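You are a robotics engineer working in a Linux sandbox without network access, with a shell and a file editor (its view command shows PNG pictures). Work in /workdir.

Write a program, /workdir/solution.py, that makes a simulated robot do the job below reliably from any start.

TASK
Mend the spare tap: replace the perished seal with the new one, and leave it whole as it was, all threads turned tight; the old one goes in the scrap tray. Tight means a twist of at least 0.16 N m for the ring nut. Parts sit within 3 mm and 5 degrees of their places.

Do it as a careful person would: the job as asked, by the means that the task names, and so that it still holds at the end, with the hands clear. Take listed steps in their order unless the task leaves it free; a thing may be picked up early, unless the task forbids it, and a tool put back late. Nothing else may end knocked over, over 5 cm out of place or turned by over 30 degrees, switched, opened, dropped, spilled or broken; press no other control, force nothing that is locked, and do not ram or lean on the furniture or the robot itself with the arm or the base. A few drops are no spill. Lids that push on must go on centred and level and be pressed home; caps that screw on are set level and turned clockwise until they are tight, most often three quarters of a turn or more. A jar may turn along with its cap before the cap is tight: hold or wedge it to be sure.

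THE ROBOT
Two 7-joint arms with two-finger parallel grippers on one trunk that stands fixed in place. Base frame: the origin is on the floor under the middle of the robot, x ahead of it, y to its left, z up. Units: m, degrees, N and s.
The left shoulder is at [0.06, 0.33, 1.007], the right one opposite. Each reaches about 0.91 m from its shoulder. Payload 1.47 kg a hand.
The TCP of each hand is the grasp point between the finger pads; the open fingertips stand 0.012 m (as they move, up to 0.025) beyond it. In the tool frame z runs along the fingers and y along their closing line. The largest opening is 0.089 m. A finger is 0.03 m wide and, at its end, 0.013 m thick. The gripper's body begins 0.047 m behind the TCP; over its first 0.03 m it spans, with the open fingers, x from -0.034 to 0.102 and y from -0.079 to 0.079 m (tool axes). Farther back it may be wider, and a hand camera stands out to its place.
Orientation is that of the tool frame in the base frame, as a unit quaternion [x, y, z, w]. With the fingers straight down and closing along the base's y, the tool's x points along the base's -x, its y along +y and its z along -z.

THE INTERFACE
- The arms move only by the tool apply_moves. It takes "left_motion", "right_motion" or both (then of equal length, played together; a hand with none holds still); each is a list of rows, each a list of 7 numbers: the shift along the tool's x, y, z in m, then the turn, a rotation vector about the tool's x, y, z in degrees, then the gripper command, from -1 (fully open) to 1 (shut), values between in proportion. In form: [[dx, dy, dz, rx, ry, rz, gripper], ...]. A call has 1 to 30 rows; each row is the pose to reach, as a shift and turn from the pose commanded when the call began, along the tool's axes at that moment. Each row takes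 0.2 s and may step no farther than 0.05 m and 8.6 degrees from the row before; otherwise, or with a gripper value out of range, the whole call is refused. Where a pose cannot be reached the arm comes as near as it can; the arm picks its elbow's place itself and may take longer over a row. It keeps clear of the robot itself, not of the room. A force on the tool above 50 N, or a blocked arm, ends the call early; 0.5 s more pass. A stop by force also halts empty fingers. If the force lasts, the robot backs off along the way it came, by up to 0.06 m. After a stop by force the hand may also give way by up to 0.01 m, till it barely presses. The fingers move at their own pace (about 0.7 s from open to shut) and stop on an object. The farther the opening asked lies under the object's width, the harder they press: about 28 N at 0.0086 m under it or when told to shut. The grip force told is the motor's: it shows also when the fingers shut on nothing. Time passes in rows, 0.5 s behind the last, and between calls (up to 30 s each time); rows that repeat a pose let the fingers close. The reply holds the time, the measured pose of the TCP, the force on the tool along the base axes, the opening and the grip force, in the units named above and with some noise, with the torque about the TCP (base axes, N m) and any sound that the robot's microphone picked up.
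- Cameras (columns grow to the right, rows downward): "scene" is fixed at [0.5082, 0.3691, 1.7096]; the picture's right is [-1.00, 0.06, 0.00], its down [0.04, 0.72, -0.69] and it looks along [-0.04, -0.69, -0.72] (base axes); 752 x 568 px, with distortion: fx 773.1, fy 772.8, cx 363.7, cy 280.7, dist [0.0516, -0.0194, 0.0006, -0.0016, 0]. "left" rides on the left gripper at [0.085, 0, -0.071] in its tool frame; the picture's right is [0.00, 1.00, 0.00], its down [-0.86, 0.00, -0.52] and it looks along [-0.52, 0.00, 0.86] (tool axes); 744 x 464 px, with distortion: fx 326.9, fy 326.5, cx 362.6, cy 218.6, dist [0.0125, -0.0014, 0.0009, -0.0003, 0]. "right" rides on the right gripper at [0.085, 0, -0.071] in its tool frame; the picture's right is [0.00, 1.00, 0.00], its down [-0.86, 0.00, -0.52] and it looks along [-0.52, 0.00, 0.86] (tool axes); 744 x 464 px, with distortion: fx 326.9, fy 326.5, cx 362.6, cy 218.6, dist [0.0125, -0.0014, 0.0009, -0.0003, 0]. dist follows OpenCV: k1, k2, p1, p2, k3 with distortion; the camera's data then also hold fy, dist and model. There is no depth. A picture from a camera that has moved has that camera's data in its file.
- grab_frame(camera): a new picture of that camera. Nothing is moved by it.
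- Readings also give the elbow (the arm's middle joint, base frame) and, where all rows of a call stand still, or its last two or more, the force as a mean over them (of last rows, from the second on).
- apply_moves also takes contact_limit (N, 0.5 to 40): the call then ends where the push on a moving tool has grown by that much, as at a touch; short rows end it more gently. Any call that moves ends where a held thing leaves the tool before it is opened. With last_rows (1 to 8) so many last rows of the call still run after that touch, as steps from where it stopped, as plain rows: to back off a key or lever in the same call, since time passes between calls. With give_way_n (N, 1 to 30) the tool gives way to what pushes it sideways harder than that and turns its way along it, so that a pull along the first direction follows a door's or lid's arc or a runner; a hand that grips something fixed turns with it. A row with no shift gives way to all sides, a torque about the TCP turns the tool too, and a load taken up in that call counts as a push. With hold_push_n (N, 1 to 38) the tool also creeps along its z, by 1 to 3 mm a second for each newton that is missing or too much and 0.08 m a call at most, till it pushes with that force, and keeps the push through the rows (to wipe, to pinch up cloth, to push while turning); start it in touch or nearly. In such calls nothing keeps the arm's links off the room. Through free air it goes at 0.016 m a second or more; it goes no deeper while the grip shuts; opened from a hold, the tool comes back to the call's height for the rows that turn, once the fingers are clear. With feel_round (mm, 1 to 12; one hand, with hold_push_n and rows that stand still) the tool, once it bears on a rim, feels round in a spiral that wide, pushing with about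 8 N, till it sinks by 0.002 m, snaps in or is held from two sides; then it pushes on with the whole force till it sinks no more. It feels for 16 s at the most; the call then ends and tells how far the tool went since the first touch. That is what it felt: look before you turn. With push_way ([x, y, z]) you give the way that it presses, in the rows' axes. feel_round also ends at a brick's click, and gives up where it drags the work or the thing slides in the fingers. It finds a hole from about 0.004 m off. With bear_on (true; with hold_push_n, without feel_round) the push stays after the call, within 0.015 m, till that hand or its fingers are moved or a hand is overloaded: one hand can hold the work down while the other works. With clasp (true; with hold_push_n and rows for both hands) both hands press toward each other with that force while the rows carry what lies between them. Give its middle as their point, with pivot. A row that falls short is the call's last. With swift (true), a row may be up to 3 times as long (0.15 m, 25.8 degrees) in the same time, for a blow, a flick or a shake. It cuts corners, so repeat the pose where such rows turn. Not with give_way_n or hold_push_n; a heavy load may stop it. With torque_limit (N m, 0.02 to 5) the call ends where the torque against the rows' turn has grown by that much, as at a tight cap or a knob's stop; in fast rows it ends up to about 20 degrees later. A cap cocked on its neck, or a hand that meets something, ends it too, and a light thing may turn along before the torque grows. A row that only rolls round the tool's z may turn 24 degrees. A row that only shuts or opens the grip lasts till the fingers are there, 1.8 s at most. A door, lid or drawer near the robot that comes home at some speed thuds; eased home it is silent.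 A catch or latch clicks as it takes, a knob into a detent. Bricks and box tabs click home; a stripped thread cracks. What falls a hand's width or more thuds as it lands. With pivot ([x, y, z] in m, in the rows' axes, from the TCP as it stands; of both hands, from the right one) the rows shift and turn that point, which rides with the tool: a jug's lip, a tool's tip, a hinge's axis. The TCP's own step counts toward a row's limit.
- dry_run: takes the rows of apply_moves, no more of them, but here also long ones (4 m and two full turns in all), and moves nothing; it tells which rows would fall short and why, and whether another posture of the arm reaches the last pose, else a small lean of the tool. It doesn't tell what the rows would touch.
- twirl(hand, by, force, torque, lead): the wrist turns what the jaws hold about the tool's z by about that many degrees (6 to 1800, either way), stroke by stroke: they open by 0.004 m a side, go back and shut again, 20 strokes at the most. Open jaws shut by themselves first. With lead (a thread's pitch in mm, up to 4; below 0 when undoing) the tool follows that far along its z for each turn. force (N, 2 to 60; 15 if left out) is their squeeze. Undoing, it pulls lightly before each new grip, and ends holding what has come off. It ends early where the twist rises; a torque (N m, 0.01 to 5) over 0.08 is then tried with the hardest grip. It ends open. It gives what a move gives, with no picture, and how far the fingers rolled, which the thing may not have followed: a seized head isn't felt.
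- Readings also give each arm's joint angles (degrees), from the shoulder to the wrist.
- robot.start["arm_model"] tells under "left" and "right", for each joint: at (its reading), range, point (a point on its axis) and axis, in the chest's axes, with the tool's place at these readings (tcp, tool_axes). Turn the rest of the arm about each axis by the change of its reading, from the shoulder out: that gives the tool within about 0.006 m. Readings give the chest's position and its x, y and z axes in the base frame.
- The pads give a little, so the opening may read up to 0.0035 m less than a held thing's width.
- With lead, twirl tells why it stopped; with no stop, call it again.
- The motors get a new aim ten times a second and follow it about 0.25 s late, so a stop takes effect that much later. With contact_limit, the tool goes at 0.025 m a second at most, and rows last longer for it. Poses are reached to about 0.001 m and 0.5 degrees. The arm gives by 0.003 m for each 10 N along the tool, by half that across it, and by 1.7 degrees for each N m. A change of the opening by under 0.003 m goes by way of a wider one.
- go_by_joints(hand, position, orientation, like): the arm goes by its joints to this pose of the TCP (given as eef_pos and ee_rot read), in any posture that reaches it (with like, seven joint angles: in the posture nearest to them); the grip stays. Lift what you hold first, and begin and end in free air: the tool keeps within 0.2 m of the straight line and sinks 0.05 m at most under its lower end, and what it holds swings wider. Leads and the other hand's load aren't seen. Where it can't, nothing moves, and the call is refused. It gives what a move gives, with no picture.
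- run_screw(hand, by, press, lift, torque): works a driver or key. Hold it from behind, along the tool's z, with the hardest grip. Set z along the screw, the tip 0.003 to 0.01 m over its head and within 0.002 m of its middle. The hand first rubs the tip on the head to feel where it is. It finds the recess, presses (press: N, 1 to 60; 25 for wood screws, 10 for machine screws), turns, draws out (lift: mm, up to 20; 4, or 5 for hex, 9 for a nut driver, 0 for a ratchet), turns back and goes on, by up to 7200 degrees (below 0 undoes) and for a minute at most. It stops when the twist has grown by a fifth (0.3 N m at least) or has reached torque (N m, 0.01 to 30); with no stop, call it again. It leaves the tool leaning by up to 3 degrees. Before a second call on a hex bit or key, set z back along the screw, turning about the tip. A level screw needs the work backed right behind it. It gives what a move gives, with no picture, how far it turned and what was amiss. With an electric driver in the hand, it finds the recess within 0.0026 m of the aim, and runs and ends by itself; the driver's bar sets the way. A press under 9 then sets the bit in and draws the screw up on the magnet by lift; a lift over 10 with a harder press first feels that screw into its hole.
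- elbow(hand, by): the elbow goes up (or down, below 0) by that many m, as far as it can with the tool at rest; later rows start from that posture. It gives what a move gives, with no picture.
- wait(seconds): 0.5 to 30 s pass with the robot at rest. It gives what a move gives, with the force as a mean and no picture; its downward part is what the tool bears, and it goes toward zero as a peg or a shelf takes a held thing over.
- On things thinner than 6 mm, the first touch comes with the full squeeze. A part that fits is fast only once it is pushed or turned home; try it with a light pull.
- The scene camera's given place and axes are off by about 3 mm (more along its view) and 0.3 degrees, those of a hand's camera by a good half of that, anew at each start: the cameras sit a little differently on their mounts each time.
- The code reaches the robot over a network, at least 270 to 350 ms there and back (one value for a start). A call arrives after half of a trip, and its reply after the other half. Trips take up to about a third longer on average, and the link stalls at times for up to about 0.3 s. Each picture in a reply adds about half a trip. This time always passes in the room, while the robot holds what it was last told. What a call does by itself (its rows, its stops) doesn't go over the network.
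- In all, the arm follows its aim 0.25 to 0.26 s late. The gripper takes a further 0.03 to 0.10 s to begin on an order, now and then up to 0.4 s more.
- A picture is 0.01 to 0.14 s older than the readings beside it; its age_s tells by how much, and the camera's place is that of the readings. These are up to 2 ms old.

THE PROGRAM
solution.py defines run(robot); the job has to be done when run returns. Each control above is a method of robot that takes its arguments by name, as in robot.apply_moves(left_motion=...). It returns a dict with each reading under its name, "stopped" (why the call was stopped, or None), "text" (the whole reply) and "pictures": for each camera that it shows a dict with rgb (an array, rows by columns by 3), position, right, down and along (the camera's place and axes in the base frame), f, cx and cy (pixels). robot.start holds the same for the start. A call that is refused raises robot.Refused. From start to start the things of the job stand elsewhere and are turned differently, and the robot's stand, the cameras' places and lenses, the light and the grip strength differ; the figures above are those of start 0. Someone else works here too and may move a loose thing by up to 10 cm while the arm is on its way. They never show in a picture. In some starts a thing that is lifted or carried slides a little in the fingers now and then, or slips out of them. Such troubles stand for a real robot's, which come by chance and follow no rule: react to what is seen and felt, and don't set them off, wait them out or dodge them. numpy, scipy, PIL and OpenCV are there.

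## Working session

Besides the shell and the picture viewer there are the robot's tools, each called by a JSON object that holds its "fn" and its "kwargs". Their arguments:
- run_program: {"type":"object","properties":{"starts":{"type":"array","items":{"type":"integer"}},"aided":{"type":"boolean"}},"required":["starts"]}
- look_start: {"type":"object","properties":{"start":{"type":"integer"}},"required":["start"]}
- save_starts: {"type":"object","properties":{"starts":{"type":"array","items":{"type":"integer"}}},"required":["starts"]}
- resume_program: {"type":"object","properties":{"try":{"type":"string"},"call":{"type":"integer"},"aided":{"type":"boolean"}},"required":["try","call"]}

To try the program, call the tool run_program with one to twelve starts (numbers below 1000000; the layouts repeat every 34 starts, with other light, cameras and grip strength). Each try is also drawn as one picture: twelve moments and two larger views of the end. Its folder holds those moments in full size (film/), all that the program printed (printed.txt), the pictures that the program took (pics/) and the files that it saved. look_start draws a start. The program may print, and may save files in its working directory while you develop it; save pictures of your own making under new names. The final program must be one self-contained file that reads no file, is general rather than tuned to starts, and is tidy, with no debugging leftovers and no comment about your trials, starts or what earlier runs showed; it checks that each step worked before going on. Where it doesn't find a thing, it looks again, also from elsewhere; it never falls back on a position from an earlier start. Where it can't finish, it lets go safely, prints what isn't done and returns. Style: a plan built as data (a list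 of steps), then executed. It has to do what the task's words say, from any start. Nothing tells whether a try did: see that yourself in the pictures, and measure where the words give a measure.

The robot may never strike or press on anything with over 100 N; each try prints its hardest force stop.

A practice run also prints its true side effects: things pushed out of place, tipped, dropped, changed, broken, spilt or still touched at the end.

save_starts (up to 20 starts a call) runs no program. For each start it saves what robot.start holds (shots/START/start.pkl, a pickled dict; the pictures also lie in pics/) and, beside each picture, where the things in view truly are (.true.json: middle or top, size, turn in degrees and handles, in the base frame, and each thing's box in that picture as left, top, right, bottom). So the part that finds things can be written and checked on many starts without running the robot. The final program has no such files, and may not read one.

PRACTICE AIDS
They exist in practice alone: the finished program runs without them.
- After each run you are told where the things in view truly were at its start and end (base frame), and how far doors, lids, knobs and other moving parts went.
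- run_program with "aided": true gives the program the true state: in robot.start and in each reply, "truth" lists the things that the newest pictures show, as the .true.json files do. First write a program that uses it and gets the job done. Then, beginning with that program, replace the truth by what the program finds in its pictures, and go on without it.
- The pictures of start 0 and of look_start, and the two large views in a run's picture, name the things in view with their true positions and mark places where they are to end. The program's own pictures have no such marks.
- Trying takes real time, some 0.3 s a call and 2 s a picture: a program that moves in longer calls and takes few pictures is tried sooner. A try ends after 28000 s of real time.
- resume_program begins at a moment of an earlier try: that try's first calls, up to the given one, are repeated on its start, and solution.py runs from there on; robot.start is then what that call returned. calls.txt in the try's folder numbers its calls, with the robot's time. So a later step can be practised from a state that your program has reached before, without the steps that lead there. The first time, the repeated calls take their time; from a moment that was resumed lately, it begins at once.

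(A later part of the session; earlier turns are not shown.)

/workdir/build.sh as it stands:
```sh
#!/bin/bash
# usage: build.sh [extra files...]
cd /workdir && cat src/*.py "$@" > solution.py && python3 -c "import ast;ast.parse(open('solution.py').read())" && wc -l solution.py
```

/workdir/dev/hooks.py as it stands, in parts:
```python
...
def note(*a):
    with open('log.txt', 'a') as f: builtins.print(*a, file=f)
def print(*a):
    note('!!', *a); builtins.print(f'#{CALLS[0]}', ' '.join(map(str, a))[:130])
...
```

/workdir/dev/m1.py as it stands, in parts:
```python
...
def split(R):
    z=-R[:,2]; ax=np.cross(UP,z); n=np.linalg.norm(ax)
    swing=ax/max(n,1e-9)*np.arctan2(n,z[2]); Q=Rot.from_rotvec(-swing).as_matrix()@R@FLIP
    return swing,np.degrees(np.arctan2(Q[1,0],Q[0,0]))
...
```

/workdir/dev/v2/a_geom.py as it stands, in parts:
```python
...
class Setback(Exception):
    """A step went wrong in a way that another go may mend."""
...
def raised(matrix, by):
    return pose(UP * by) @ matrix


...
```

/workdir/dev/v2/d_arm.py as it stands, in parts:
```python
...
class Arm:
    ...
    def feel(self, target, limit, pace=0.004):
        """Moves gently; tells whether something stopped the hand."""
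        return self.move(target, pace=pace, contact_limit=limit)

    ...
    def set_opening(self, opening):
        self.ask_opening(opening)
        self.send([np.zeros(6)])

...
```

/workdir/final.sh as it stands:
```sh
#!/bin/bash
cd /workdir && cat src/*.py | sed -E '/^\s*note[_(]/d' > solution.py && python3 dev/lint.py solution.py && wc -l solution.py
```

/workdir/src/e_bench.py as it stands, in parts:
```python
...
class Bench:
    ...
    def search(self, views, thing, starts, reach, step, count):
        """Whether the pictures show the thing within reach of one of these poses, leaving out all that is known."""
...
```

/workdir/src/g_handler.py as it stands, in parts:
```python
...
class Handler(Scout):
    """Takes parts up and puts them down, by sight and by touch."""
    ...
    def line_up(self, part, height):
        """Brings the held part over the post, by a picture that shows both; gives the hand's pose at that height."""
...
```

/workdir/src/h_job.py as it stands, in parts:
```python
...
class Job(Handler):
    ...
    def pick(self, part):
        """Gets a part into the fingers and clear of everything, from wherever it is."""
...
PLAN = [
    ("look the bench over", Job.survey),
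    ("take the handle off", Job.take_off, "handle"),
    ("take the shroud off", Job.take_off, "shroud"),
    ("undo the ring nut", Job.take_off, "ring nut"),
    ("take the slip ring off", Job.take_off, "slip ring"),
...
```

```bash
cd /workdir; ls runs/051_start568 | tr '\n' ' '; grep -ci "stopped" runs/051_start568/log.txt; grep -i "stopped" runs/051_start568/log.txt | cut -c1-230 | head; head -3 runs/051_start568/log.txt | cut -c1-200; python3 - <<'E'
import re
m=0
for l in open('/workdir/runs/051_start568/log.txt'):
    g=re.search(r"F \[([^\]]*)\]",l)
    if g: m=max(m,sum(float(x)**2 for x in g.group(1).split())**.5)
print('largest force in my part',m)
E
cat > dev/nutdrop.py <<'E'

# ---- dev: the nut dropped over the post
import os
try: START = int(os.getcwd().rsplit('start', 1)[1].split('/')[0])
except Exception: START = -1
HEIGHT = {0: 0.02, 1: 0.032, 2: 0.045}[START % 3]
_thread_on, DONE = Handler.thread_on, []
def _dropping(self, part, height):
    if DONE: return _thread_on(self, part, height)
    DONE.append(1)
    hand = self.line_up(part, height)
    self.arm.feel(raised(hand, HEIGHT), 3, 0.002); note('INDUCED drop', HEIGHT)
    self.arm.set_opening(self.width + 0.012)
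    raise Setback('induced drop')
Handler.thread_on = _dropping
def only_pick(job, part): job.pick(part)
PLAN[:] = PLAN[:3] + [("pick the nut", only_pick, "ring nut")] + PLAN[10:12]
E
./build.sh dev/hooks.py dev/nutdrop.py
```

```text
calls.txt film film.png log.txt pics printed.txt shots.pkl solution.py 2
27 [754] 29 c [0.5303 0.3042 1.0555] y0 l0 F [0.  0.3 0. ] T 0.0 op 0.0446 q [ -1  -2   4 105   0  77   3] heard: thud stopped in row 27 (left hand): the force on the tool changed by as muc
72 [881] 30 ht [0.5305 0.304  1.0452] y34 l0 F [ 0.1 -0.5 -0.6] T -0.08 op 0.0449 q [  1  -2   2 106   0  76  38] stopped in row 23 (left hand): the torque grew by the amount asked; th
   sight handle [0.5304 0.3033 1.0534] t0 y-135.1 [0.45 0.94 1.   0.83]
   sight spout [0.5296 0.3033 0.9684] t0 y135.4 [0.4  0.92 0.57 0.69]
   sight scrap tray [0.7039 0.2007 0.9004] t0 y-27.3 [0.63 0.98 1.   1.03]
largest force in my part 4.808326112068523
1872 solution.py
```

{"fn": "run_program", "kwargs": {"starts": [3,4,5], "aided": true}}

```text
start 3: the program ran to its end; ended at 526 s after 202 calls; force stops 0; side effects: none; picture: runs/052_start3/film.png
truly, at the start (base frame, m): new seal middle [0.62, -0.102, 0.904], turned 44.0 degrees; swivel spout middle [0.49, -0.046, 1.0], turned -90.0 degrees; slip ring middle [0.49, -0.109, 1.014], turned -90.0 degrees; tap shroud middle [0.49, -0.11, 1.036], turned -90.0 degrees; tap handle middle [0.456, -0.11, 1.07], turned -90.0 degrees; perished seal middle [0.49, -0.11, 0.964], turned -90.0 degrees; scrap top [0.516, -0.247, 0.904], turned -93.0 degrees
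truly, at the end (base frame, m): new seal middle [0.62, -0.102, 0.904], turned 44.0 degrees; swivel spout middle [0.49, -0.046, 1.0], turned -90.0 degrees; slip ring middle [0.49, -0.109, 1.014], turned -90.0 degrees; ring nut middle [0.49, -0.11, 1.026], turned -164.0 degrees; tap shroud middle [0.627, -0.367, 0.915], turned -60.0 degrees; tap handle middle [0.637, -0.234, 0.917], turned -180.0 degrees; perished seal middle [0.49, -0.11, 0.964], turned -90.0 degrees; scrap top [0.516, -0.247, 0.904], turned -93.0 degrees; scrap tray middle [0.516, -0.247, 0.911], turned -93.0 degrees; kettle switch middle [0.743, -0.188, 0.938], turned to 0.0 degrees (shut 0.0, open 14.0); kettle lid middle [0.841, -0.136, 1.115], turned to -0.0 degrees (shut 0.0, open 82.0); kitchen scale tare button middle [0.744, 0.085, 0.919], slid to -0.0 (shut 0.0, open 0.002); kettle middle [0.84, -0.164, 1.014], turned -90.0 degrees; kettle base middle [0.84, -0.132, 0.911], turned -90.0 degrees; teapot lid middle [0.802, -0.403, 1.029], turned -60.0 degrees; teapot middle [0.8, -0.4, 0.959], turned -60.0 degrees
truly, parts that move: kettle switch turns from 0 (shut) to 14 (open) degrees: 0 at the start, 0 to 0 on the way, 0 at the end; kettle lid turns from 0 (shut) to 82 (open) degrees: -0 at the start, -0 to -0 on the way, -0 at the end; kitchen scale tare button slides from 0 (shut) to 2 (open) mm: -0 at the start, -0 to -0 on the way, -0 at the end
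#99 Setback (put the ring nut back): induced drop
#202 The ring nut is tight at 0.27 N m.
#202 The tap is mended.

start 4: the program ran to its end; ended at 521 s after 191 calls; force stops 0; side effects: none; picture: runs/052_start4/film.png
truly, at the start (base frame, m): new seal middle [0.314, -0.041, 0.904], turned -142.0 degrees; swivel spout middle [0.44, 0.004, 1.0], turned -90.0 degrees; slip ring middle [0.44, -0.059, 1.014], turned -90.0 degrees; tap shroud middle [0.44, -0.06, 1.036], turned -90.0 degrees; tap handle middle [0.406, -0.06, 1.07], turned -90.0 degrees; perished seal middle [0.44, -0.06, 0.964], turned -90.0 degrees; scrap top [0.455, -0.219, 0.904], turned -113.0 degrees; scrap tray middle [0.455, -0.219, 0.911], turned -113.0 degrees
truly, at the end (base frame, m): new seal middle [0.314, -0.041, 0.904], turned -142.0 degrees; swivel spout middle [0.44, 0.004, 1.0], turned -90.0 degrees; slip ring middle [0.44, -0.059, 1.014], turned -89.0 degrees; ring nut middle [0.44, -0.06, 1.026], turned -160.0 degrees; tap shroud middle [0.606, -0.255, 0.915], turned -2.0 degrees; tap handle middle [0.571, -0.139, 0.917], turned 60.0 degrees; perished seal middle [0.44, -0.06, 0.964], turned -90.0 degrees; scrap top [0.455, -0.219, 0.904], turned -113.0 degrees; scrap tray middle [0.455, -0.219, 0.911], turned -113.0 degrees; kettle switch middle [0.693, -0.137, 0.938], turned to 0.0 degrees (shut 0.0, open 14.0); kettle lid middle [0.791, -0.085, 1.115], turned to -0.0 degrees (shut 0.0, open 82.0); kitchen scale tare button middle [0.694, 0.135, 0.919], slid to -0.0 (shut 0.0, open 0.002); kettle middle [0.79, -0.113, 1.014], turned -90.0 degrees; kettle base middle [0.79, -0.082, 0.911], turned -90.0 degrees; teapot lid middle [0.752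, -0.353, 1.029], turned -60.0 degrees; teapot middle [0.75, -0.35, 0.959], turned -60.0 degrees
truly, parts that move: kettle lid turns from 0 (shut) to 82 (open) degrees: -0 at the start, -0 to -0 on the way, -0 at the end; kettle switch turns from 0 (shut) to 14 (open) degrees: 0 at the start, 0 to 0 on the way, 0 at the end; kitchen scale tare button slides from 0 (shut) to 2 (open) mm: -0 at the start, -0 to -0 on the way, -0 at the end
#93 Setback (pick the nut): stopped in row 15 (right hand): the held thing left the tool; the commanded pose is now the measured one
#116 Setback (put the ring nut back): induced drop
#191 The ring nut is tight at 0.24 N m.
#191 The tap is mended.

start 5: the program ran to its end; ended at 470 s after 182 calls; force stops 0; side effects: none; picture: runs/052_start5/film.png
truly, at the start (base frame, m): new seal middle [0.473, -0.29, 0.904], turned -177.0 degrees; swivel spout middle [0.54, 0.004, 1.0], turned -90.0 degrees; slip ring middle [0.54, -0.059, 1.014], turned -90.0 degrees; tap shroud middle [0.54, -0.06, 1.036], turned -90.0 degrees; tap handle middle [0.506, -0.06, 1.07], turned -90.0 degrees; perished seal middle [0.54, -0.06, 0.964], turned -90.0 degrees; scrap top [0.446, -0.149, 0.904], turned -151.0 degrees; scrap tray middle [0.446, -0.149, 0.911], turned -151.0 degrees
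truly, at the end (base frame, m): new seal middle [0.473, -0.29, 0.904], turned -177.0 degrees; swivel spout middle [0.541, 0.004, 1.0], turned -91.0 degrees; slip ring middle [0.539, -0.06, 1.014], turned -91.0 degrees; ring nut middle [0.54, -0.06, 1.026], turned 177.0 degrees; tap shroud middle [0.646, -0.301, 0.915], turned -120.0 degrees; tap handle middle [0.663, -0.08, 0.917], turned 150.0 degrees; perished seal middle [0.54, -0.06, 0.964], turned -91.0 degrees; scrap top [0.446, -0.149, 0.904], turned -151.0 degrees; scrap tray middle [0.446, -0.149, 0.911], turned -151.0 degrees; kettle switch middle [0.793, -0.138, 0.938], turned to 0.0 degrees (shut 0.0, open 14.0); kettle lid middle [0.891, -0.086, 1.115], turned to -0.0 degrees (shut 0.0, open 82.0); kitchen scale tare button middle [0.794, 0.135, 0.919], slid to -0.0 (shut 0.0, open 0.002); kettle middle [0.89, -0.114, 1.014], turned -90.0 degrees; kettle base middle [0.89, -0.082, 0.911], turned -90.0 degrees; teapot lid middle [0.852, -0.353, 1.029], turned -60.0 degrees; teapot middle [0.85, -0.35, 0.959], turned -60.0 degrees
truly, parts that move: kettle switch turns from 0 (shut) to 14 (open) degrees: 0 at the start, 0 to 0 on the way, 0 at the end; kettle lid turns from 0 (shut) to 82 (open) degrees: -0 at the start, -0 to -0 on the way, -0 at the end; kitchen scale tare button slides from 0 (shut) to 2 (open) mm: -0 at the start, -0 to -0 on the way, -0 at the end
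#100 Setback (put the ring nut back): induced drop
#182 The ring nut is tight at 0.24 N m.
#182 The tap is mended.
```

```bash
cd /workdir; for s in 3 4 5; do echo == $s; awk '/INDUCED/{f=1} f' runs/052_start$s/log.txt | grep -v " pic " | head -32 | sed -E 's/ q \[[^]]*\]//' | cut -c1-150; done; ./final.sh; md5sum solution.py
```

```text
== 3
INDUCED drop 0.02
99 [270] 1  [ 0.4919 -0.1081  1.0748] y24 l1 F [ 0.  -0.  -0.3] T -0.02 op 0.0577
!! Setback (put the ring nut back): induced drop
STEP put the ring nut back 1
100 [271] 1  [ 0.4919 -0.1081  1.0747] y24 l1 F [ 0.  -0.1  0. ] T 0.05 op 0.0599
101 [273] 4  [ 0.4909 -0.109   1.0992] y24 l1 F [-0.3  0.3  0.4] T -0.04 op 0.0599
   sight ring nut [ 0.4911 -0.1096  1.046 ] t0 y164.9 [0.14 0.12 0.99 0.12] err [ 1.1  0.4 18. ] T0
103 [278] 16  [ 0.4963 -0.1237  1.136 ] y120 l0 F [-0.4 -0.1  0.4] T 0.01 op 0.0599
105 [284] 21  [ 0.4918 -0.1015  1.1371] y-43 l0 F [-0.9  0.  -0.8] T 0.01 op 0.0599
106 [287] 9  [ 0.4913 -0.0961  1.1371] y-90 l0 F [-0.3 -0.1  0.2] T 0.0 op 0.0599
   sight ring nut [ 0.4899 -0.11    1.0274] t0 y0.0 [0.69 1.   0.96 1.09] err [-0.1  0.  -0.6] T0
108 [293] 5  [ 0.491  -0.1083  1.0986] y-90 l0 F [-0.2 -0.3  0.3] T -0.02 op 0.0636
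   sight ring nut [ 0.4896 -0.11    1.0273] t0 y0.0 [0.81 1.   0.9  1.21] err [-0.4  0.  -0.7] T0
110 [295] 4  [ 0.4905 -0.1095  1.0985] y-90 l0 F [-0.   0.2 -0.2] T 0.02 op 0.0636
111 [299] 14 c [ 0.4884 -0.1095  1.0545] y-90 l0 F [-0.2 -0.1  0.1] T 0.02 op 0.0636
112 [301] 1  [ 0.4899 -0.1095  1.0549] y-90 l0 F [ 1.9 -0.1  0.8] T 0.02 op 0.0454
113 [302] 5 c [ 0.4899 -0.1095  1.0549] y-90 l0 F [ 0.4 -1.1 -0.4] T -0.02 op 0.0454 stopped in row 3 (right hand): the force on the tool changed by a
114 [304] 1  [ 0.4886 -0.1103  1.0549] y-90 l0 F [ 0.4 -0.   0.3] T -0.03 op 0.0576
115 [305] 5  [ 0.4893 -0.1103  1.0549] y-141 l0 F [-0.   0.2  0. ] T 0.0 op 0.0576
116 [307] 3  [ 0.4902 -0.1107  1.054 ] y-141 l0 F [ 0.   0.5 -0.1] T 0.0 op 0.0576
117 [309] 1  [ 0.4898 -0.1101  1.054 ] y-141 l0 F [-0.1  0.5  0.2] T -0.02 op 0.0453
118 [312] 13  [ 0.4897 -0.1104  1.0539] y-121 l0 F [-0.3  0.1  0.5] T -0.32 op 0.0448
119 [316] 16  [ 0.4892 -0.1104  1.0552] y-165 l0 F [-2.   0.2  0.7] T -0.35 op 0.0448
120 [318] 5 c [ 0.4893 -0.1103  1.0551] y-164 l0 F [-3.1  0.6  0.1] T -0.01 op 0.0448 stopped in row 3 (right hand): the force on the tool changed by 
121 [319] 1  [ 0.4902 -0.1106  1.0552] y-164 l0 F [-0.1  0.2  0. ] T -0.01 op 0.0581
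122 [323] 17  [ 0.4902 -0.1105  1.055 ] y-141 l0 F [-0.1  0.2 -0.2] T -0.03 op 0.0581
123 [325] 3  [ 0.4902 -0.1105  1.055 ] y-141 l0 F [ 0.1  0.  -0.1] T 0.03 op 0.0581
124 [326] 1  [ 0.4899 -0.1101  1.0552] y-141 l0 F [-0.   0.1  0.1] T -0.02 op 0.0448
125 [331] 17  [ 0.4896 -0.1102  1.0563] y-165 l0 F [-0.6 -1.1 -0.2] T -0.27 op 0.0448
126 [332] 5 c [ 0.4897 -0.1102  1.0561] y-165 l0 F [-0.3 -0.2 -0.4] T 0.01 op 0.0448 stopped in row 3 (right hand): the force on the tool changed by a
127 [333] 1  [ 0.4898 -0.1092  1.0559] y-165 l0 F [ 0.3 -0.1 -0. ] T -0.02 op 0.0578
128 [338] 17  [ 0.4894 -0.11    1.0567] y-140 l0 F [-0.   0.   0.2] T -0.01 op 0.0578
== 4
INDUCED drop 0.032
116 [316] 1  [ 0.441  -0.0601  1.0879] y30 l0 F [ 0.1  0.3 -0. ] T -0.01 op 0.0589
!! Setback (put the ring nut back): induced drop
STEP put the ring nut back 1
117 [318] 1  [ 0.441  -0.0601  1.088 ] y30 l0 F [0.1 0.  0.1] T 0.01 op 0.0595
118 [319] 3  [ 0.4405 -0.0604  1.1075] y30 l0 F [-0.1  0.   0.1] T 0.03 op 0.0595
   sight ring nut [ 0.4419 -0.0597  1.059 ] t0 y-105.2 [0.05 0.1  1.   0.05] err [ 1.9  0.3 31. ] T0
120 [325] 19  [ 0.4409 -0.0472  1.1371] y-90 l0 F [-0.3  0.2  0.4] T 0.03 op 0.0595
122 [331] 21  [ 0.4403 -0.0719  1.1375] y74 l0 F [ 0.8 -0.1 -0.7] T 0.01 op 0.0595
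123 [333] 5  [ 0.4404 -0.0741  1.1373] y90 l0 F [-0.2 -0.2  0.2] T 0.01 op 0.0595
   sight ring nut [ 0.4401 -0.0599  1.0276] t0 y0.0 [0.59 1.   0.96 0.99] err [ 0.1  0.1 -0.4] T0
125 [343] 24  [ 0.4401 -0.059   1.0996] y-75 l0 F [ 0.1 -0.1  0. ] T -0.02 op 0.0635
   sight ring nut [ 0.4391 -0.0598  1.0269] t0 y0.0 [0.71 1.   0.89 1.11] err [-0.9  0.2 -1.1] T0
127 [345] 4  [ 0.4391 -0.0592  1.0987] y-75 l0 F [ 0.2 -0.  -0.1] T -0.04 op 0.0635
128 [349] 14 c [ 0.4384 -0.0595  1.0535] y-75 l0 F [ 0.2  0.1 -0. ] T -0.01 op 0.0635
129 [351] 1  [ 0.4398 -0.0595  1.0543] y-75 l0 F [ 3.7  1.3 -0. ] T 0.03 op 0.0452
130 [353] 5 c [ 0.4396 -0.0596  1.0609] y-75 l0 F [-0.2 -0.3 -0.6] T -0.01 op 0.0452
131 [357] 17 c [ 0.4395 -0.0611  1.1031] y-75 l0 F [-0.3  0.1 -0.5] T 0.0 op 0.0452
   sight ring nut [ 0.4386 -0.061   1.0755] t1 y0.0 [0.67 0.96 0.96 1.06] err [-1.3  1.  -1.5] T0
   hold ring nut [-0.4  0.7  0.2] [0. 0. 0.] False
133 [364] 21  [ 0.4003 -0.0838  1.1039] y89 l0 F [ 0.  -0.3  0.2] T 0.0 op 0.0452
134 [366] 7  [ 0.3922 -0.0878  1.1034] y120 l0 F [ 0.2 -0.3 -0.5] T -0.02 op 0.0452
   sight ring nut [ 0.3926 -0.0877  1.0761] t0 y-165.1 [0.58 0.88 0.99 0.93] err [ 0.5 -0.7 -1.9] T0
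   hold ring nut [-0.1  0.5 -0.1] [ 0. -0. -0.] False
   post [-1.2  1.6] [0.5  0.96 0.81] err [-0.9  0.9]
136 [369] 5  [ 0.4392 -0.0581  1.1022] y120 l0 F [ 0.2  0.1 -0.6] T 0.02 op 0.0452
   aim [ 0.4  1.1 47.3]
137 [375] 28 c [ 0.4396 -0.0601  1.0569] y120 l0 F [-0.3 -1.2 -0.4] T 0.01 op 0.0452 stopped in row 26 (right hand): the force on the tool changed by 
   aim [ 0.8 -0.9  2. ]
138 [376] 1  [ 0.4386 -0.0593  1.0578] y120 l0 F [-0.1  0.   0.1] T 0.0 op 0.0596
139 [378] 5  [ 0.4385 -0.0591  1.0999] y120 l0 F [-0.3  0.3  0.2] T 0.03 op 0.0596
   sight ring nut [ 0.4403 -0.0598  1.0271] t0 y0.0 [0.59 1.   0.88 0.99] err [ 0.3  0.2 -0.9] T0
== 5
INDUCED drop 0.045
100 [269] 1  [ 0.5405 -0.0602  1.0967] y31 l0 F [-0.  -0.1 -0.1] T 0.02 op 0.0576
!! Setback (put the ring nut back): induced drop
STEP put the ring nut back 1
101 [270] 1  [ 0.5405 -0.0602  1.0966] y31 l0 F [ 0.  -0.1  0.1] T 0.02 op 0.0597
102 [272] 3  [ 0.54   -0.0614  1.1171] y31 l0 F [-0.5  0.2  0.4] T 0.02 op 0.0597
   sight ring nut [ 0.5404 -0.061   1.0697] t0 y164.8 [0.01 0.6  1.   0.26] err [ 0.4 -1.  41.7] T0
104 [277] 15  [ 0.5313 -0.0499  1.1346] y-60 l0 F [0.  0.1 0.5] T 0.02 op 0.0597
106 [283] 21  [ 0.5464 -0.0692  1.1345] y104 l0 F [-0.5  0.2  0.2] T 0.02 op 0.0597
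107 [284] 5  [ 0.5481 -0.0712  1.1353] y120 l0 F [-0.2  0.   0.3] T -0.03 op 0.0597
   sight ring nut [ 0.5399 -0.0601  1.0267] t0 y0.0 [0.71 1.   0.96 1.11] err [-0.1 -0.1 -1.3] T0
109 [294] 21  [ 0.5417 -0.0619  1.0978] y-44 l0 F [ 0.1  0.5 -0.9] T 0.0 op 0.0635
110 [296] 7  [ 0.5403 -0.06    1.0973] y-75 l0 F [0.1 0.1 0.1] T 0.0 op 0.0635
   sight ring nut [ 0.5396 -0.0603  1.0261] t0 y0.0 [0.76 1.   0.89 1.16] err [-0.4 -0.3 -1.9] T0
112 [299] 4  [ 0.539  -0.0601  1.0977] y-75 l0 F [ 0.  -0.1 -0. ] T -0.02 op 0.0635
113 [302] 14 c [ 0.5399 -0.0606  1.0534] y-75 l0 F [-0.6  0.2 -0. ] T 0.01 op 0.0635
114 [304] 1  [ 0.5403 -0.0609  1.0535] y-75 l0 F [ 0.1 -0.1 -0. ] T 0.02 op 0.0456
115 [306] 5 c [ 0.5407 -0.061   1.0534] y-75 l0 F [-0.6 -0.3 -0.7] T -0.02 op 0.0456 stopped in row 3 (right hand): the force on the tool changed by a
116 [307] 1  [ 0.5417 -0.0605  1.0534] y-75 l0 F [ 0.1 -0.2  0.2] T -0.01 op 0.0577
117 [309] 5  [ 0.5403 -0.0594  1.0533] y-139 l0 F [0.1 0.3 0.1] T -0.01 op 0.0577
118 [310] 3  [ 0.5397 -0.0608  1.0524] y-139 l0 F [ 0.   0.1 -0.2] T 0.0 op 0.0577
119 [312] 1  [ 0.5397 -0.0607  1.0524] y-139 l0 F [ 0.1 -0.   0.2] T 0.01 op 0.0453
120 [316] 13  [ 0.54   -0.0607  1.0524] y-118 l0 F [-2.2 -0.8  3.2] T -0.01 op 0.0453
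121 [320] 16  [ 0.5395 -0.0607  1.0524] y-163 l0 F [-0.6  0.5  0.1] T -0.03 op 0.0453
122 [322] 5 c [ 0.5401 -0.0608  1.0616] y-163 l0 F [-0.   0.1 -0.4] T 0.0 op 0.0453
123 [326] 16 c [ 0.5397 -0.0596  1.1004] y-163 l0 F [-0.1 -0.3 -0.2] T 0.03 op 0.0453
   sight ring nut [ 0.5408 -0.0588  1.0742] t0 y-24.9 [0.72 0.98 0.97 1.12] err [ 0.8  0.3 -1.8] T0
   hold ring nut [-1.   0.4 -0.1] [-0.  0.  0.] False
125 [330] 12  [ 0.4977 -0.098   1.0997] y132 l0 F [-0.4 -0.1 -0.8] T 0.0 op 0.0453
   sight ring nut [ 0.4992 -0.099   1.073 ] t0 y-89.6 [0.59 0.83 0.99 0.92] err [ 1.2  0.  -2. ] T0
   hold ring nut [-1.3  0.4  0.5] [-0.  0.  0.] False
   post [0.1 0.5] [0.5  0.97 0.84] err [ 0.2 -0.1]
undefined: []
unused: ['run']
attrs stored, never read: []
longest line 128
1790 solution.py
0670842524e7f834e24ede934c9b6eab  solution.py
```

```bash
cd /workdir; mkdir -p dev/v3; cp src/*.py dev/v3/; cp solution.py dev/v3/solution.final; awk '/INDUCED/{f=1} f' runs/052_start3/log.txt | grep -v " pic " | sed -n 33,70p | sed -E 's/ q \[[^]]*\]//' | cut -c1-130; grep -c "note" solution.py
```

```text
129 [339] 3  [ 0.4894 -0.11    1.0566] y-140 l0 F [-0.1 -0.  -0.1] T 0.0 op 0.0578
130 [341] 1  [ 0.4896 -0.1103  1.0568] y-140 l0 F [ 0.2 -0.1  0.1] T -0.02 op 0.0448
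131 [345] 17  [ 0.4902 -0.1102  1.0576] y-165 l0 F [-0.9 -1.  -0.1] T -0.23 op 0.0448
132 [347] 5 c [ 0.4903 -0.1096  1.0581] y-165 l0 F [0.  0.9 0.1] T -0.01 op 0.0448 stopped in row 3 (right hand): the force on the
133 [348] 1  [ 0.4903 -0.1101  1.0575] y-165 l0 F [-0.1 -0.2  0. ] T 0.0 op 0.058
134 [352] 17  [ 0.4901 -0.11    1.058 ] y-141 l0 F [ 0.2 -0.2  0.2] T 0.0 op 0.058
135 [354] 3  [ 0.4898 -0.1108  1.057 ] y-141 l0 F [-0.2  0.1 -0.2] T 0.03 op 0.058
136 [355] 1  [ 0.4897 -0.1106  1.057 ] y-141 l0 F [-0.1  0.   0. ] T 0.0 op 0.0449
137 [359] 17  [ 0.4898 -0.1108  1.0585] y-165 l0 F [-0.7  0.7 -0.6] T 0.03 op 0.0449
138 [361] 5 c [ 0.4912 -0.1104  1.0669] y-165 l0 F [ 0.1 -0.2 -0.3] T 0.03 op 0.0449
139 [365] 14 c [ 0.4892 -0.1098  1.1008] y-165 l0 F [ 0.3 -0.4 -0.5] T 0.01 op 0.0449
   sight ring nut [ 0.4902 -0.1088  1.0709] t0 y-23.7 [0.78 0.99 0.97 1.18] err [ 0.2  1.2 -0.1] T1
   hold ring nut [-0.8  0.6  4.4] [-0.  0.  0.] False
141 [368] 3  [ 0.4904 -0.1103  1.1052] y-165 l0 F [-0.1 -0.2 -0.5] T 0.0 op 0.0449
142 [371] 14  [ 0.4395 -0.1314  1.106 ] y114 l0 F [-0.3 -0.2 -0.1] T 0.0 op 0.0449
   sight ring nut [ 0.4402 -0.1323  1.0761] t0 y-104.8 [0.58 0.83 0.97 0.92] err [ 1.2 -0.3 -0.9] T1
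   hold ring nut [-0.6  0.3  4.3] [-0.  0. -0.] False
   post [0.8 0.1] [0.54 0.97 0.79] err [ 0.7 -0.1]
144 [374] 5  [ 0.49   -0.1094  1.1053] y114 l0 F [ 0.3  0.2 -0.5] T 0.02 op 0.0449
   aim [-0.1 -0.2 48. ]
145 [381] 29 c [ 0.4898 -0.1096  1.0574] y114 l0 F [ 0.4  0.1 -0.2] T -0.04 op 0.0449 stopped in row 27 (right hand): the force on
   aim [-0.3 -0.4  0.1]
146 [382] 1  [ 0.4886 -0.1091  1.0572] y114 l0 F [ 0.2  0.1 -0.3] T 0.03 op 0.06
147 [384] 5  [ 0.49   -0.1093  1.0992] y114 l0 F [-0.3 -0.2  0.2] T 0.01 op 0.06
   sight ring nut [ 0.4904 -0.11    1.0272] t0 y0.0 [0.65 1.   0.87 1.05] err [ 0.4  0.  -0.8] T0
STEP turn the ring nut tight 0
149 [389] 20  [ 0.4901 -0.1107  1.0996] y-15 l0 F [0.2 0.  0.2] T 0.04 op 0.0642
   post [-0.7 -0.1] [0.54 0.81 0.81] err [-0.  -0.2]
151 [392] 4  [ 0.4893 -0.1104  1.0997] y-15 l0 F [-0.  -0.1 -0. ] T 0.0 op 0.0642
152 [396] 14 c [ 0.4899 -0.1098  1.0537] y-15 l0 F [-0.2 -0.1  0.1] T -0.02 op 0.0642
153 [398] 1  [ 0.4899 -0.11    1.0539] y-15 l0 F [-0.  -0.1  0.1] T 0.01 op 0.0457
154 [399] 1  [ 0.4898 -0.11    1.0538] y-15 l0 F [ 0.   0.  -0.1] T -0.01 op 0.0574
155 [402] 12  [ 0.49   -0.1095  1.0527] y-164 l0 F [-0.2 -0.   0.1] T 0.02 op 0.0574
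156 [404] 3  [ 0.4902 -0.1091  1.0458] y-164 l0 F [ 0.5 -0.  -0.1] T 0.0 op 0.0574
157 [405] 1  [ 0.4903 -0.11    1.0465] y-165 l0 F [ 0.8 -1.8  0.3] T -0.02 op 0.0453
158 [410] 17 ht [ 0.4902 -0.11    1.0448] y-141 l0 F [ 1.9 -0.9  2.9] T 0.0 op 0.0453
159 [411] 1  [ 0.4896 -0.1096  1.0439] y-141 l0 F [ 0.5 -0.4  0.8] T -0.02 op 0.0584
160 [416] 17  [ 0.4893 -0.1088  1.0431] y-164 l0 F [-0.  -0.  -0.3] T 0.0 op 0.0584
0
```

{"fn": "run_program", "kwargs": {"starts": [602,613,619,628,634,643]}}

```text
start 602: the program ran to its end; ended at 868 s after 329 calls; force stops 0; side effects: none; picture: runs/053_start602/film.png
truly, at the start (base frame, m): new seal middle [0.581, 0.156, 0.904], turned 8.0 degrees; swivel spout middle [0.485, 0.349, 1.0], turned -45.0 degrees; slip ring middle [0.53, 0.305, 1.014], turned -45.0 degrees; tap shroud middle [0.53, 0.304, 1.036], turned -45.0 degrees; tap handle middle [0.506, 0.28, 1.07], turned -45.0 degrees; perished seal middle [0.53, 0.304, 0.964], turned -45.0 degrees; scrap top [0.704, 0.201, 0.904], turned -27.0 degrees
truly, at the end (base frame, m): new seal middle [0.531, 0.304, 0.964], turned -69.0 degrees; swivel spout middle [0.484, 0.348, 1.0], turned -44.0 degrees; slip ring middle [0.53, 0.304, 1.014], turned 69.0 degrees; tap shroud middle [0.53, 0.304, 1.036], turned -75.0 degrees; tap handle middle [0.506, 0.28, 1.07], turned -45.0 degrees; perished seal middle [0.701, 0.197, 0.908], turned -131.0 degrees; scrap top [0.705, 0.201, 0.904], turned -27.0 degrees
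truly, parts that move: kettle lid turns from 0 (shut) to 82 (open) degrees: -0 at the start, -0 to -0 on the way, -0 at the end; kettle switch turns from 0 (shut) to 14 (open) degrees: 0 at the start, 0 to 0 on the way, 0 at the end; kitchen scale tare button slides from 0 (shut) to 2 (open) mm: -0 at the start, -0 to -0 on the way, -0 at the end; middle cupboard drawer slides from 0 (shut) to 473 (open) mm: 0 at the start, 0 to 0 on the way, 0 at the end; left pan cupboard door turns from 0 (shut) to 108 (open) degrees: 0 at the start, 0 to 0 on the way, 0 at the end; right pan cupboard door turns from 0 (shut) to 108 (open) degrees: 0 at the start, 0 to 0 on the way, 0 at the end
The ring nut is tight at 0.24 N m.
The tap is mended.

start 613: the program ran to its end; ended at 935 s after 342 calls; force stops 0; side effects: none; picture: runs/053_start613/film.png
truly, at the start (base frame, m): new seal middle [0.368, -0.105, 0.904], turned -77.0 degrees; swivel spout middle [0.49, 0.004, 1.0], turned -90.0 degrees; slip ring middle [0.49, -0.059, 1.014], turned -90.0 degrees; tap shroud middle [0.49, -0.06, 1.036], turned -90.0 degrees; tap handle middle [0.456, -0.06, 1.07], turned -90.0 degrees; perished seal middle [0.49, -0.06, 0.964], turned -90.0 degrees; scrap top [0.509, -0.217, 0.904], turned 146.0 degrees; scrap tray middle [0.509, -0.217, 0.911], turned 146.0 degrees
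truly, at the end (base frame, m): new seal middle [0.49, -0.06, 0.964], turned -93.0 degrees; swivel spout middle [0.489, 0.003, 1.0], turned -89.0 degrees; slip ring middle [0.49, -0.06, 1.014], turned -137.0 degrees; tap shroud middle [0.49, -0.06, 1.036], turned -75.0 degrees; tap handle middle [0.456, -0.06, 1.07], turned -91.0 degrees; perished seal middle [0.509, -0.216, 0.908], turned -133.0 degrees; scrap top [0.509, -0.217, 0.904], turned 146.0 degrees; scrap tray middle [0.509, -0.217, 0.911], turned 146.0 degrees
truly, parts that move: kettle switch turns from 0 (shut) to 14 (open) degrees: 0 at the start, 0 to 0 on the way, 0 at the end; kettle lid turns from 0 (shut) to 82 (open) degrees: -0 at the start, -0 to -0 on the way, -0 at the end; kitchen scale tare button slides from 0 (shut) to 2 (open) mm: -0 at the start, -0 to -0 on the way, -0 at the end; middle cupboard drawer slides from 0 (shut) to 473 (open) mm: 0 at the start, 0 to 0 on the way, 0 at the end; left pan cupboard door turns from 0 (shut) to 108 (open) degrees: 0 at the start, 0 to 0 on the way, 0 at the end
The ring nut is tight at 0.25 N m.
Setback (put the handle back): the fingers missed the handle
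The tap is mended.

start 619: the program ran to its end; ended at 781 s after 313 calls; force stops 0; side effects: none; picture: runs/053_start619/film.png
truly, at the start (base frame, m): new seal middle [0.448, -0.327, 0.904], turned 164.0 degrees; swivel spout middle [0.59, -0.046, 1.0], turned -90.0 degrees; slip ring middle [0.59, -0.109, 1.014], turned -90.0 degrees; tap shroud middle [0.59, -0.11, 1.036], turned -90.0 degrees; tap handle middle [0.556, -0.11, 1.07], turned -90.0 degrees; perished seal middle [0.59, -0.11, 0.964], turned -90.0 degrees; scrap top [0.591, -0.3, 0.904], turned -49.0 degrees
truly, at the end (base frame, m): new seal middle [0.59, -0.11, 0.964], turned -158.0 degrees; swivel spout middle [0.59, -0.047, 1.0], turned -91.0 degrees; slip ring middle [0.59, -0.11, 1.014], turned -103.0 degrees; tap shroud middle [0.59, -0.11, 1.036], turned -136.0 degrees; tap handle middle [0.556, -0.11, 1.07], turned -90.0 degrees; perished seal middle [0.589, -0.303, 0.908], turned -27.0 degrees; scrap top [0.592, -0.3, 0.904], turned -49.0 degrees; scrap tray middle [0.592, -0.3, 0.911], turned -49.0 degrees
truly, parts that move: kettle switch turns from 0 (shut) to 14 (open) degrees: 0 at the start, 0 to 0 on the way, 0 at the end; kitchen scale tare button slides from 0 (shut) to 2 (open) mm: -0 at the start, -0 to -0 on the way, -0 at the end; middle cupboard drawer slides from 0 (shut) to 473 (open) mm: 0 at the start, 0 to 0 on the way, 0 at the end; right pan cupboard door turns from 0 (shut) to 108 (open) degrees: 0 at the start, 0 to 0 on the way, 0 at the end; left pan cupboard door turns from 0 (shut) to 108 (open) degrees: 0 at the start, 0 to 0 on the way, 0 at the end
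The ring nut is tight at 0.26 N m.
The tap is mended.

start 628: the program ran to its end; ended at 804 s after 312 calls; force stops 0; side effects: none; picture: runs/053_start628/film.png
truly, at the start (base frame, m): new seal middle [0.438, -0.207, 0.904], turned 31.0 degrees; swivel spout middle [0.54, -0.096, 1.0], turned -90.0 degrees; slip ring middle [0.54, -0.159, 1.014], turned -90.0 degrees; tap shroud middle [0.54, -0.16, 1.036], turned -90.0 degrees; tap handle middle [0.506, -0.16, 1.07], turned -90.0 degrees; perished seal middle [0.54, -0.16, 0.964], turned -90.0 degrees; scrap top [0.587, -0.301, 0.904], turned 10.0 degrees
truly, at the end (base frame, m): new seal middle [0.54, -0.16, 0.964], turned -16.0 degrees; swivel spout middle [0.539, -0.096, 1.0], turned -90.0 degrees; slip ring middle [0.54, -0.16, 1.014], turned -15.0 degrees; tap shroud middle [0.54, -0.16, 1.036], turned -162.0 degrees; tap handle middle [0.506, -0.16, 1.07], turned -91.0 degrees; perished seal middle [0.586, -0.298, 0.908], turned -134.0 degrees; scrap top [0.587, -0.301, 0.904], turned 10.0 degrees; scrap tray middle [0.587, -0.301, 0.911], turned 10.0 degrees
truly, parts that move: kettle switch turns from 0 (shut) to 14 (open) degrees: 0 at the start, 0 to 0 on the way, 0 at the end; kettle lid turns from 0 (shut) to 82 (open) degrees: -0 at the start, -0 to -0 on the way, -0 at the end; kitchen scale tare button slides from 0 (shut) to 2 (open) mm: -0 at the start, -0 to -0 on the way, -0 at the end; middle cupboard drawer slides from 0 (shut) to 473 (open) mm: 0 at the start, 0 to 0 on the way, 0 at the end; right pan cupboard door turns from 0 (shut) to 108 (open) degrees: 0 at the start, 0 to 0 on the way, 0 at the end; left pan cupboard door turns from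 0 (shut) to 108 (open) degrees: 0 at the start, 0 to 0 on the way, 0 at the end
The ring nut is tight at 0.24 N m.
The tap is mended.

start 634: the program ran to its end; ended at 871 s after 335 calls; force stops 0; side effects: none; picture: runs/053_start634/film.png
truly, at the start (base frame, m): new seal middle [0.446, -0.112, 0.904], turned -8.0 degrees; swivel spout middle [0.54, 0.004, 1.0], turned -90.0 degrees; slip ring middle [0.54, -0.059, 1.014], turned -90.0 degrees; tap shroud middle [0.54, -0.06, 1.036], turned -90.0 degrees; tap handle middle [0.506, -0.06, 1.07], turned -90.0 degrees; perished seal middle [0.54, -0.06, 0.964], turned -90.0 degrees; scrap top [0.477, -0.236, 0.904], turned 74.0 degrees
truly, at the end (base frame, m): new seal middle [0.54, -0.06, 0.964], turned 141.0 degrees; swivel spout middle [0.538, 0.003, 1.0], turned -88.0 degrees; slip ring middle [0.541, -0.06, 1.014], turned 179.0 degrees; tap shroud middle [0.54, -0.06, 1.036], turned 105.0 degrees; tap handle middle [0.506, -0.06, 1.07], turned -90.0 degrees; perished seal middle [0.476, -0.236, 0.908], turned -90.0 degrees; scrap top [0.478, -0.237, 0.904], turned 74.0 degrees; scrap tray middle [0.478, -0.237, 0.911], turned 74.0 degrees
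truly, parts that move: kettle switch turns from 0 (shut) to 14 (open) degrees: 0 at the start, 0 to 0 on the way, 0 at the end; kettle lid turns from 0 (shut) to 82 (open) degrees: -0 at the start, -0 to -0 on the way, -0 at the end; kitchen scale tare button slides from 0 (shut) to 2 (open) mm: -0 at the start, -0 to -0 on the way, -0 at the end; middle cupboard drawer slides from 0 (shut) to 473 (open) mm: 0 at the start, 0 to 0 on the way, 0 at the end; right pan cupboard door turns from 0 (shut) to 108 (open) degrees: 0 at the start, 0 to 0 on the way, 0 at the end; left pan cupboard door turns from 0 (shut) to 108 (open) degrees: 0 at the start, 0 to 0 on the way, 0 at the end
The ring nut is tight at 0.29 N m.
The tap is mended.

start 643: the program ran to its end; ended at 894 s after 322 calls; force stops 0; side effects: none; picture: runs/053_start643/film.png
truly, at the start (base frame, m): new seal middle [0.578, -0.184, 0.904], turned -167.0 degrees; swivel spout middle [0.44, -0.096, 1.0], turned -90.0 degrees; slip ring middle [0.44, -0.159, 1.014], turned -90.0 degrees; tap shroud middle [0.44, -0.16, 1.036], turned -90.0 degrees; tap handle middle [0.406, -0.16, 1.07], turned -90.0 degrees; perished seal middle [0.44, -0.16, 0.964], turned -90.0 degrees; scrap top [0.503, -0.31, 0.904], turned -67.0 degrees
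truly, at the end (base frame, m): new seal middle [0.44, -0.16, 0.964], turned 150.0 degrees; swivel spout middle [0.439, -0.097, 1.0], turned -89.0 degrees; slip ring middle [0.439, -0.16, 1.014], turned -107.0 degrees; tap shroud middle [0.44, -0.16, 1.036], turned -30.0 degrees; tap handle middle [0.406, -0.16, 1.07], turned -90.0 degrees; perished seal middle [0.5, -0.31, 0.908], turned 2.0 degrees; scrap top [0.503, -0.31, 0.904], turned -67.0 degrees; scrap tray middle [0.503, -0.31, 0.911], turned -67.0 degrees; kettle switch middle [0.693, -0.238, 0.938], turned to 0.0 degrees (shut 0.0, open 14.0); kettle lid middle [0.791, -0.186, 1.115], turned to -0.0 degrees (shut 0.0, open 82.0)
truly, parts that move: kettle lid turns from 0 (shut) to 82 (open) degrees: -0 at the start, -0 to -0 on the way, -0 at the end; kettle switch turns from 0 (shut) to 14 (open) degrees: 0 at the start, 0 to 0 on the way, 0 at the end; kitchen scale tare button slides from 0 (shut) to 2 (open) mm: -0 at the start, -0 to -0 on the way, -0 at the end; middle cupboard drawer slides from 0 (shut) to 473 (open) mm: 0 at the start, 0 to 0 on the way, 0 at the end; right pan cupboard door turns from 0 (shut) to 108 (open) degrees: 0 at the start, 0 to 0 on the way, 0 at the end
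The ring nut is tight at 0.24 N m.
The tap is mended.
```

{"fn": "run_program", "kwargs": {"starts": [650,657,666,675]}}

```text
start 650: the program ran to its end; ended at 805 s after 319 calls; force stops 0; side effects: none; picture: runs/054_start650/film.png
truly, at the start (base frame, m): new seal middle [0.314, -0.041, 0.904], turned -142.0 degrees; swivel spout middle [0.44, 0.004, 1.0], turned -90.0 degrees; slip ring middle [0.44, -0.059, 1.014], turned -90.0 degrees; tap shroud middle [0.44, -0.06, 1.036], turned -90.0 degrees; tap handle middle [0.406, -0.06, 1.07], turned -90.0 degrees; perished seal middle [0.44, -0.06, 0.964], turned -90.0 degrees; scrap top [0.455, -0.219, 0.904], turned -113.0 degrees
truly, at the end (base frame, m): new seal middle [0.44, -0.06, 0.964], turned -70.0 degrees; swivel spout middle [0.44, 0.003, 1.0], turned -91.0 degrees; slip ring middle [0.439, -0.06, 1.014], turned -75.0 degrees; tap shroud middle [0.44, -0.06, 1.036], turned -30.0 degrees; tap handle middle [0.406, -0.06, 1.07], turned -89.0 degrees; perished seal middle [0.455, -0.218, 0.908], turned -43.0 degrees; scrap top [0.455, -0.218, 0.904], turned -113.0 degrees; scrap tray middle [0.455, -0.218, 0.911], turned -113.0 degrees
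truly, parts that move: kettle lid turns from 0 (shut) to 82 (open) degrees: -0 at the start, -0 to -0 on the way, -0 at the end; kettle switch turns from 0 (shut) to 14 (open) degrees: 0 at the start, 0 to 0 on the way, 0 at the end; kitchen scale tare button slides from 0 (shut) to 2 (open) mm: -0 at the start, -0 to -0 on the way, -0 at the end; left pan cupboard door turns from 0 (shut) to 108 (open) degrees: 0 at the start, 0 to 0 on the way, 0 at the end
The ring nut is tight at 0.24 N m.
The tap is mended.

start 657: the program ran to its end; ended at 837 s after 327 calls; force stops 0; side effects: none; picture: runs/054_start657/film.png
truly, at the start (base frame, m): new seal middle [0.473, -0.191, 0.904], turned 39.0 degrees; swivel spout middle [0.54, 0.004, 1.0], turned -90.0 degrees; slip ring middle [0.54, -0.059, 1.014], turned -90.0 degrees; tap shroud middle [0.54, -0.06, 1.036], turned -90.0 degrees; tap handle middle [0.506, -0.06, 1.07], turned -90.0 degrees; perished seal middle [0.54, -0.06, 0.964], turned -90.0 degrees; scrap top [0.613, -0.222, 0.904], turned -116.0 degrees
truly, at the end (base frame, m): new seal middle [0.54, -0.06, 0.964], turned 113.0 degrees; swivel spout middle [0.538, 0.004, 1.0], turned -88.0 degrees; slip ring middle [0.54, -0.06, 1.014], turned -118.0 degrees; tap shroud middle [0.54, -0.06, 1.036], turned -135.0 degrees; tap handle middle [0.506, -0.06, 1.07], turned -90.0 degrees; perished seal middle [0.614, -0.221, 0.908], turned -44.0 degrees; scrap top [0.613, -0.222, 0.904], turned -116.0 degrees; scrap tray middle [0.613, -0.222, 0.911], turned -116.0 degrees
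truly, parts that move: kettle switch turns from 0 (shut) to 14 (open) degrees: 0 at the start, 0 to 0 on the way, 0 at the end; kettle lid turns from 0 (shut) to 82 (open) degrees: -0 at the start, -0 to -0 on the way, -0 at the end; kitchen scale tare button slides from 0 (shut) to 2 (open) mm: -0 at the start, -0 to -0 on the way, -0 at the end; left pan cupboard door turns from 0 (shut) to 108 (open) degrees: 0 at the start, 0 to 0 on the way, 0 at the end; right pan cupboard door turns from 0 (shut) to 108 (open) degrees: 0 at the start, 0 to 0 on the way, 0 at the end
The ring nut is tight at 0.25 N m.
The tap is mended.

start 666: the program ran to its end; ended at 855 s after 319 calls; force stops 0; side effects: none; picture: runs/054_start666/film.png
truly, at the start (base frame, m): new seal middle [0.616, -0.111, 0.904], turned -18.0 degrees; swivel spout middle [0.54, 0.004, 1.0], turned -90.0 degrees; slip ring middle [0.54, -0.059, 1.014], turned -90.0 degrees; tap shroud middle [0.54, -0.06, 1.036], turned -90.0 degrees; tap handle middle [0.506, -0.06, 1.07], turned -90.0 degrees; perished seal middle [0.54, -0.06, 0.964], turned -90.0 degrees; scrap top [0.568, -0.234, 0.904], turned -87.0 degrees
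truly, at the end (base frame, m): new seal middle [0.54, -0.059, 0.964], turned -2.0 degrees; swivel spout middle [0.539, 0.003, 1.0], turned -89.0 degrees; slip ring middle [0.54, -0.06, 1.014], turned -106.0 degrees; tap shroud middle [0.54, -0.06, 1.036], turned -150.0 degrees; tap handle middle [0.506, -0.06, 1.07], turned -90.0 degrees; perished seal middle [0.566, -0.234, 0.908], turned -76.0 degrees; scrap top [0.569, -0.234, 0.904], turned -87.0 degrees; scrap tray middle [0.569, -0.234, 0.911], turned -87.0 degrees
truly, parts that move: kettle switch turns from 0 (shut) to 14 (open) degrees: 0 at the start, 0 to 0 on the way, 0 at the end; kitchen scale tare button slides from 0 (shut) to 2 (open) mm: -0 at the start, -0 to -0 on the way, -0 at the end; right pan cupboard door turns from 0 (shut) to 108 (open) degrees: 0 at the start, 0 to 0 on the way, 0 at the end; left pan cupboard door turns from 0 (shut) to 108 (open) degrees: 0 at the start, 0 to 0 on the way, 0 at the end; middle cupboard drawer slides from 0 (shut) to 473 (open) mm: 0 at the start, 0 to 0 on the way, 0 at the end
Setback (take the slip ring off): stopped in row 30 (right hand): the arm was blocked (forearm on something outside); the commanded pose is now the measured one
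The ring nut is tight at 0.24 N m.
The tap is mended.

start 675: the program ran to its end; ended at 804 s after 314 calls; force stops 0; side effects: none; picture: runs/054_start675/film.png
truly, at the start (base frame, m): new seal middle [0.44, -0.126, 0.904], turned 137.0 degrees; swivel spout middle [0.59, -0.046, 1.0], turned -90.0 degrees; slip ring middle [0.59, -0.109, 1.014], turned -90.0 degrees; tap shroud middle [0.59, -0.11, 1.036], turned -90.0 degrees; tap handle middle [0.556, -0.11, 1.07], turned -90.0 degrees; perished seal middle [0.59, -0.11, 0.964], turned -90.0 degrees; scrap top [0.609, -0.284, 0.904], turned -99.0 degrees
truly, at the end (base frame, m): new seal middle [0.59, -0.11, 0.964], turned 133.0 degrees; swivel spout middle [0.59, -0.047, 1.0], turned -90.0 degrees; slip ring middle [0.59, -0.11, 1.014], turned 61.0 degrees; tap shroud middle [0.59, -0.11, 1.036], turned -75.0 degrees; tap handle middle [0.556, -0.11, 1.07], turned -89.0 degrees; perished seal middle [0.606, -0.283, 0.908], turned -73.0 degrees; scrap top [0.609, -0.284, 0.904], turned -99.0 degrees; scrap tray middle [0.609, -0.284, 0.911], turned -99.0 degrees
truly, parts that move: kettle switch turns from 0 (shut) to 14 (open) degrees: 0 at the start, 0 to 0 on the way, 0 at the end; kettle lid turns from 0 (shut) to 82 (open) degrees: -0 at the start, -0 to -0 on the way, -0 at the end; kitchen scale tare button slides from 0 (shut) to 2 (open) mm: -0 at the start, -0 to -0 on the way, -0 at the end; left pan cupboard door turns from 0 (shut) to 108 (open) degrees: 0 at the start, 0 to 0 on the way, 0 at the end; middle cupboard drawer slides from 0 (shut) to 473 (open) mm: 0 at the start, 0 to 0 on the way, 0 at the end
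The ring nut is tight at 0.24 N m.
The tap is mended.
```

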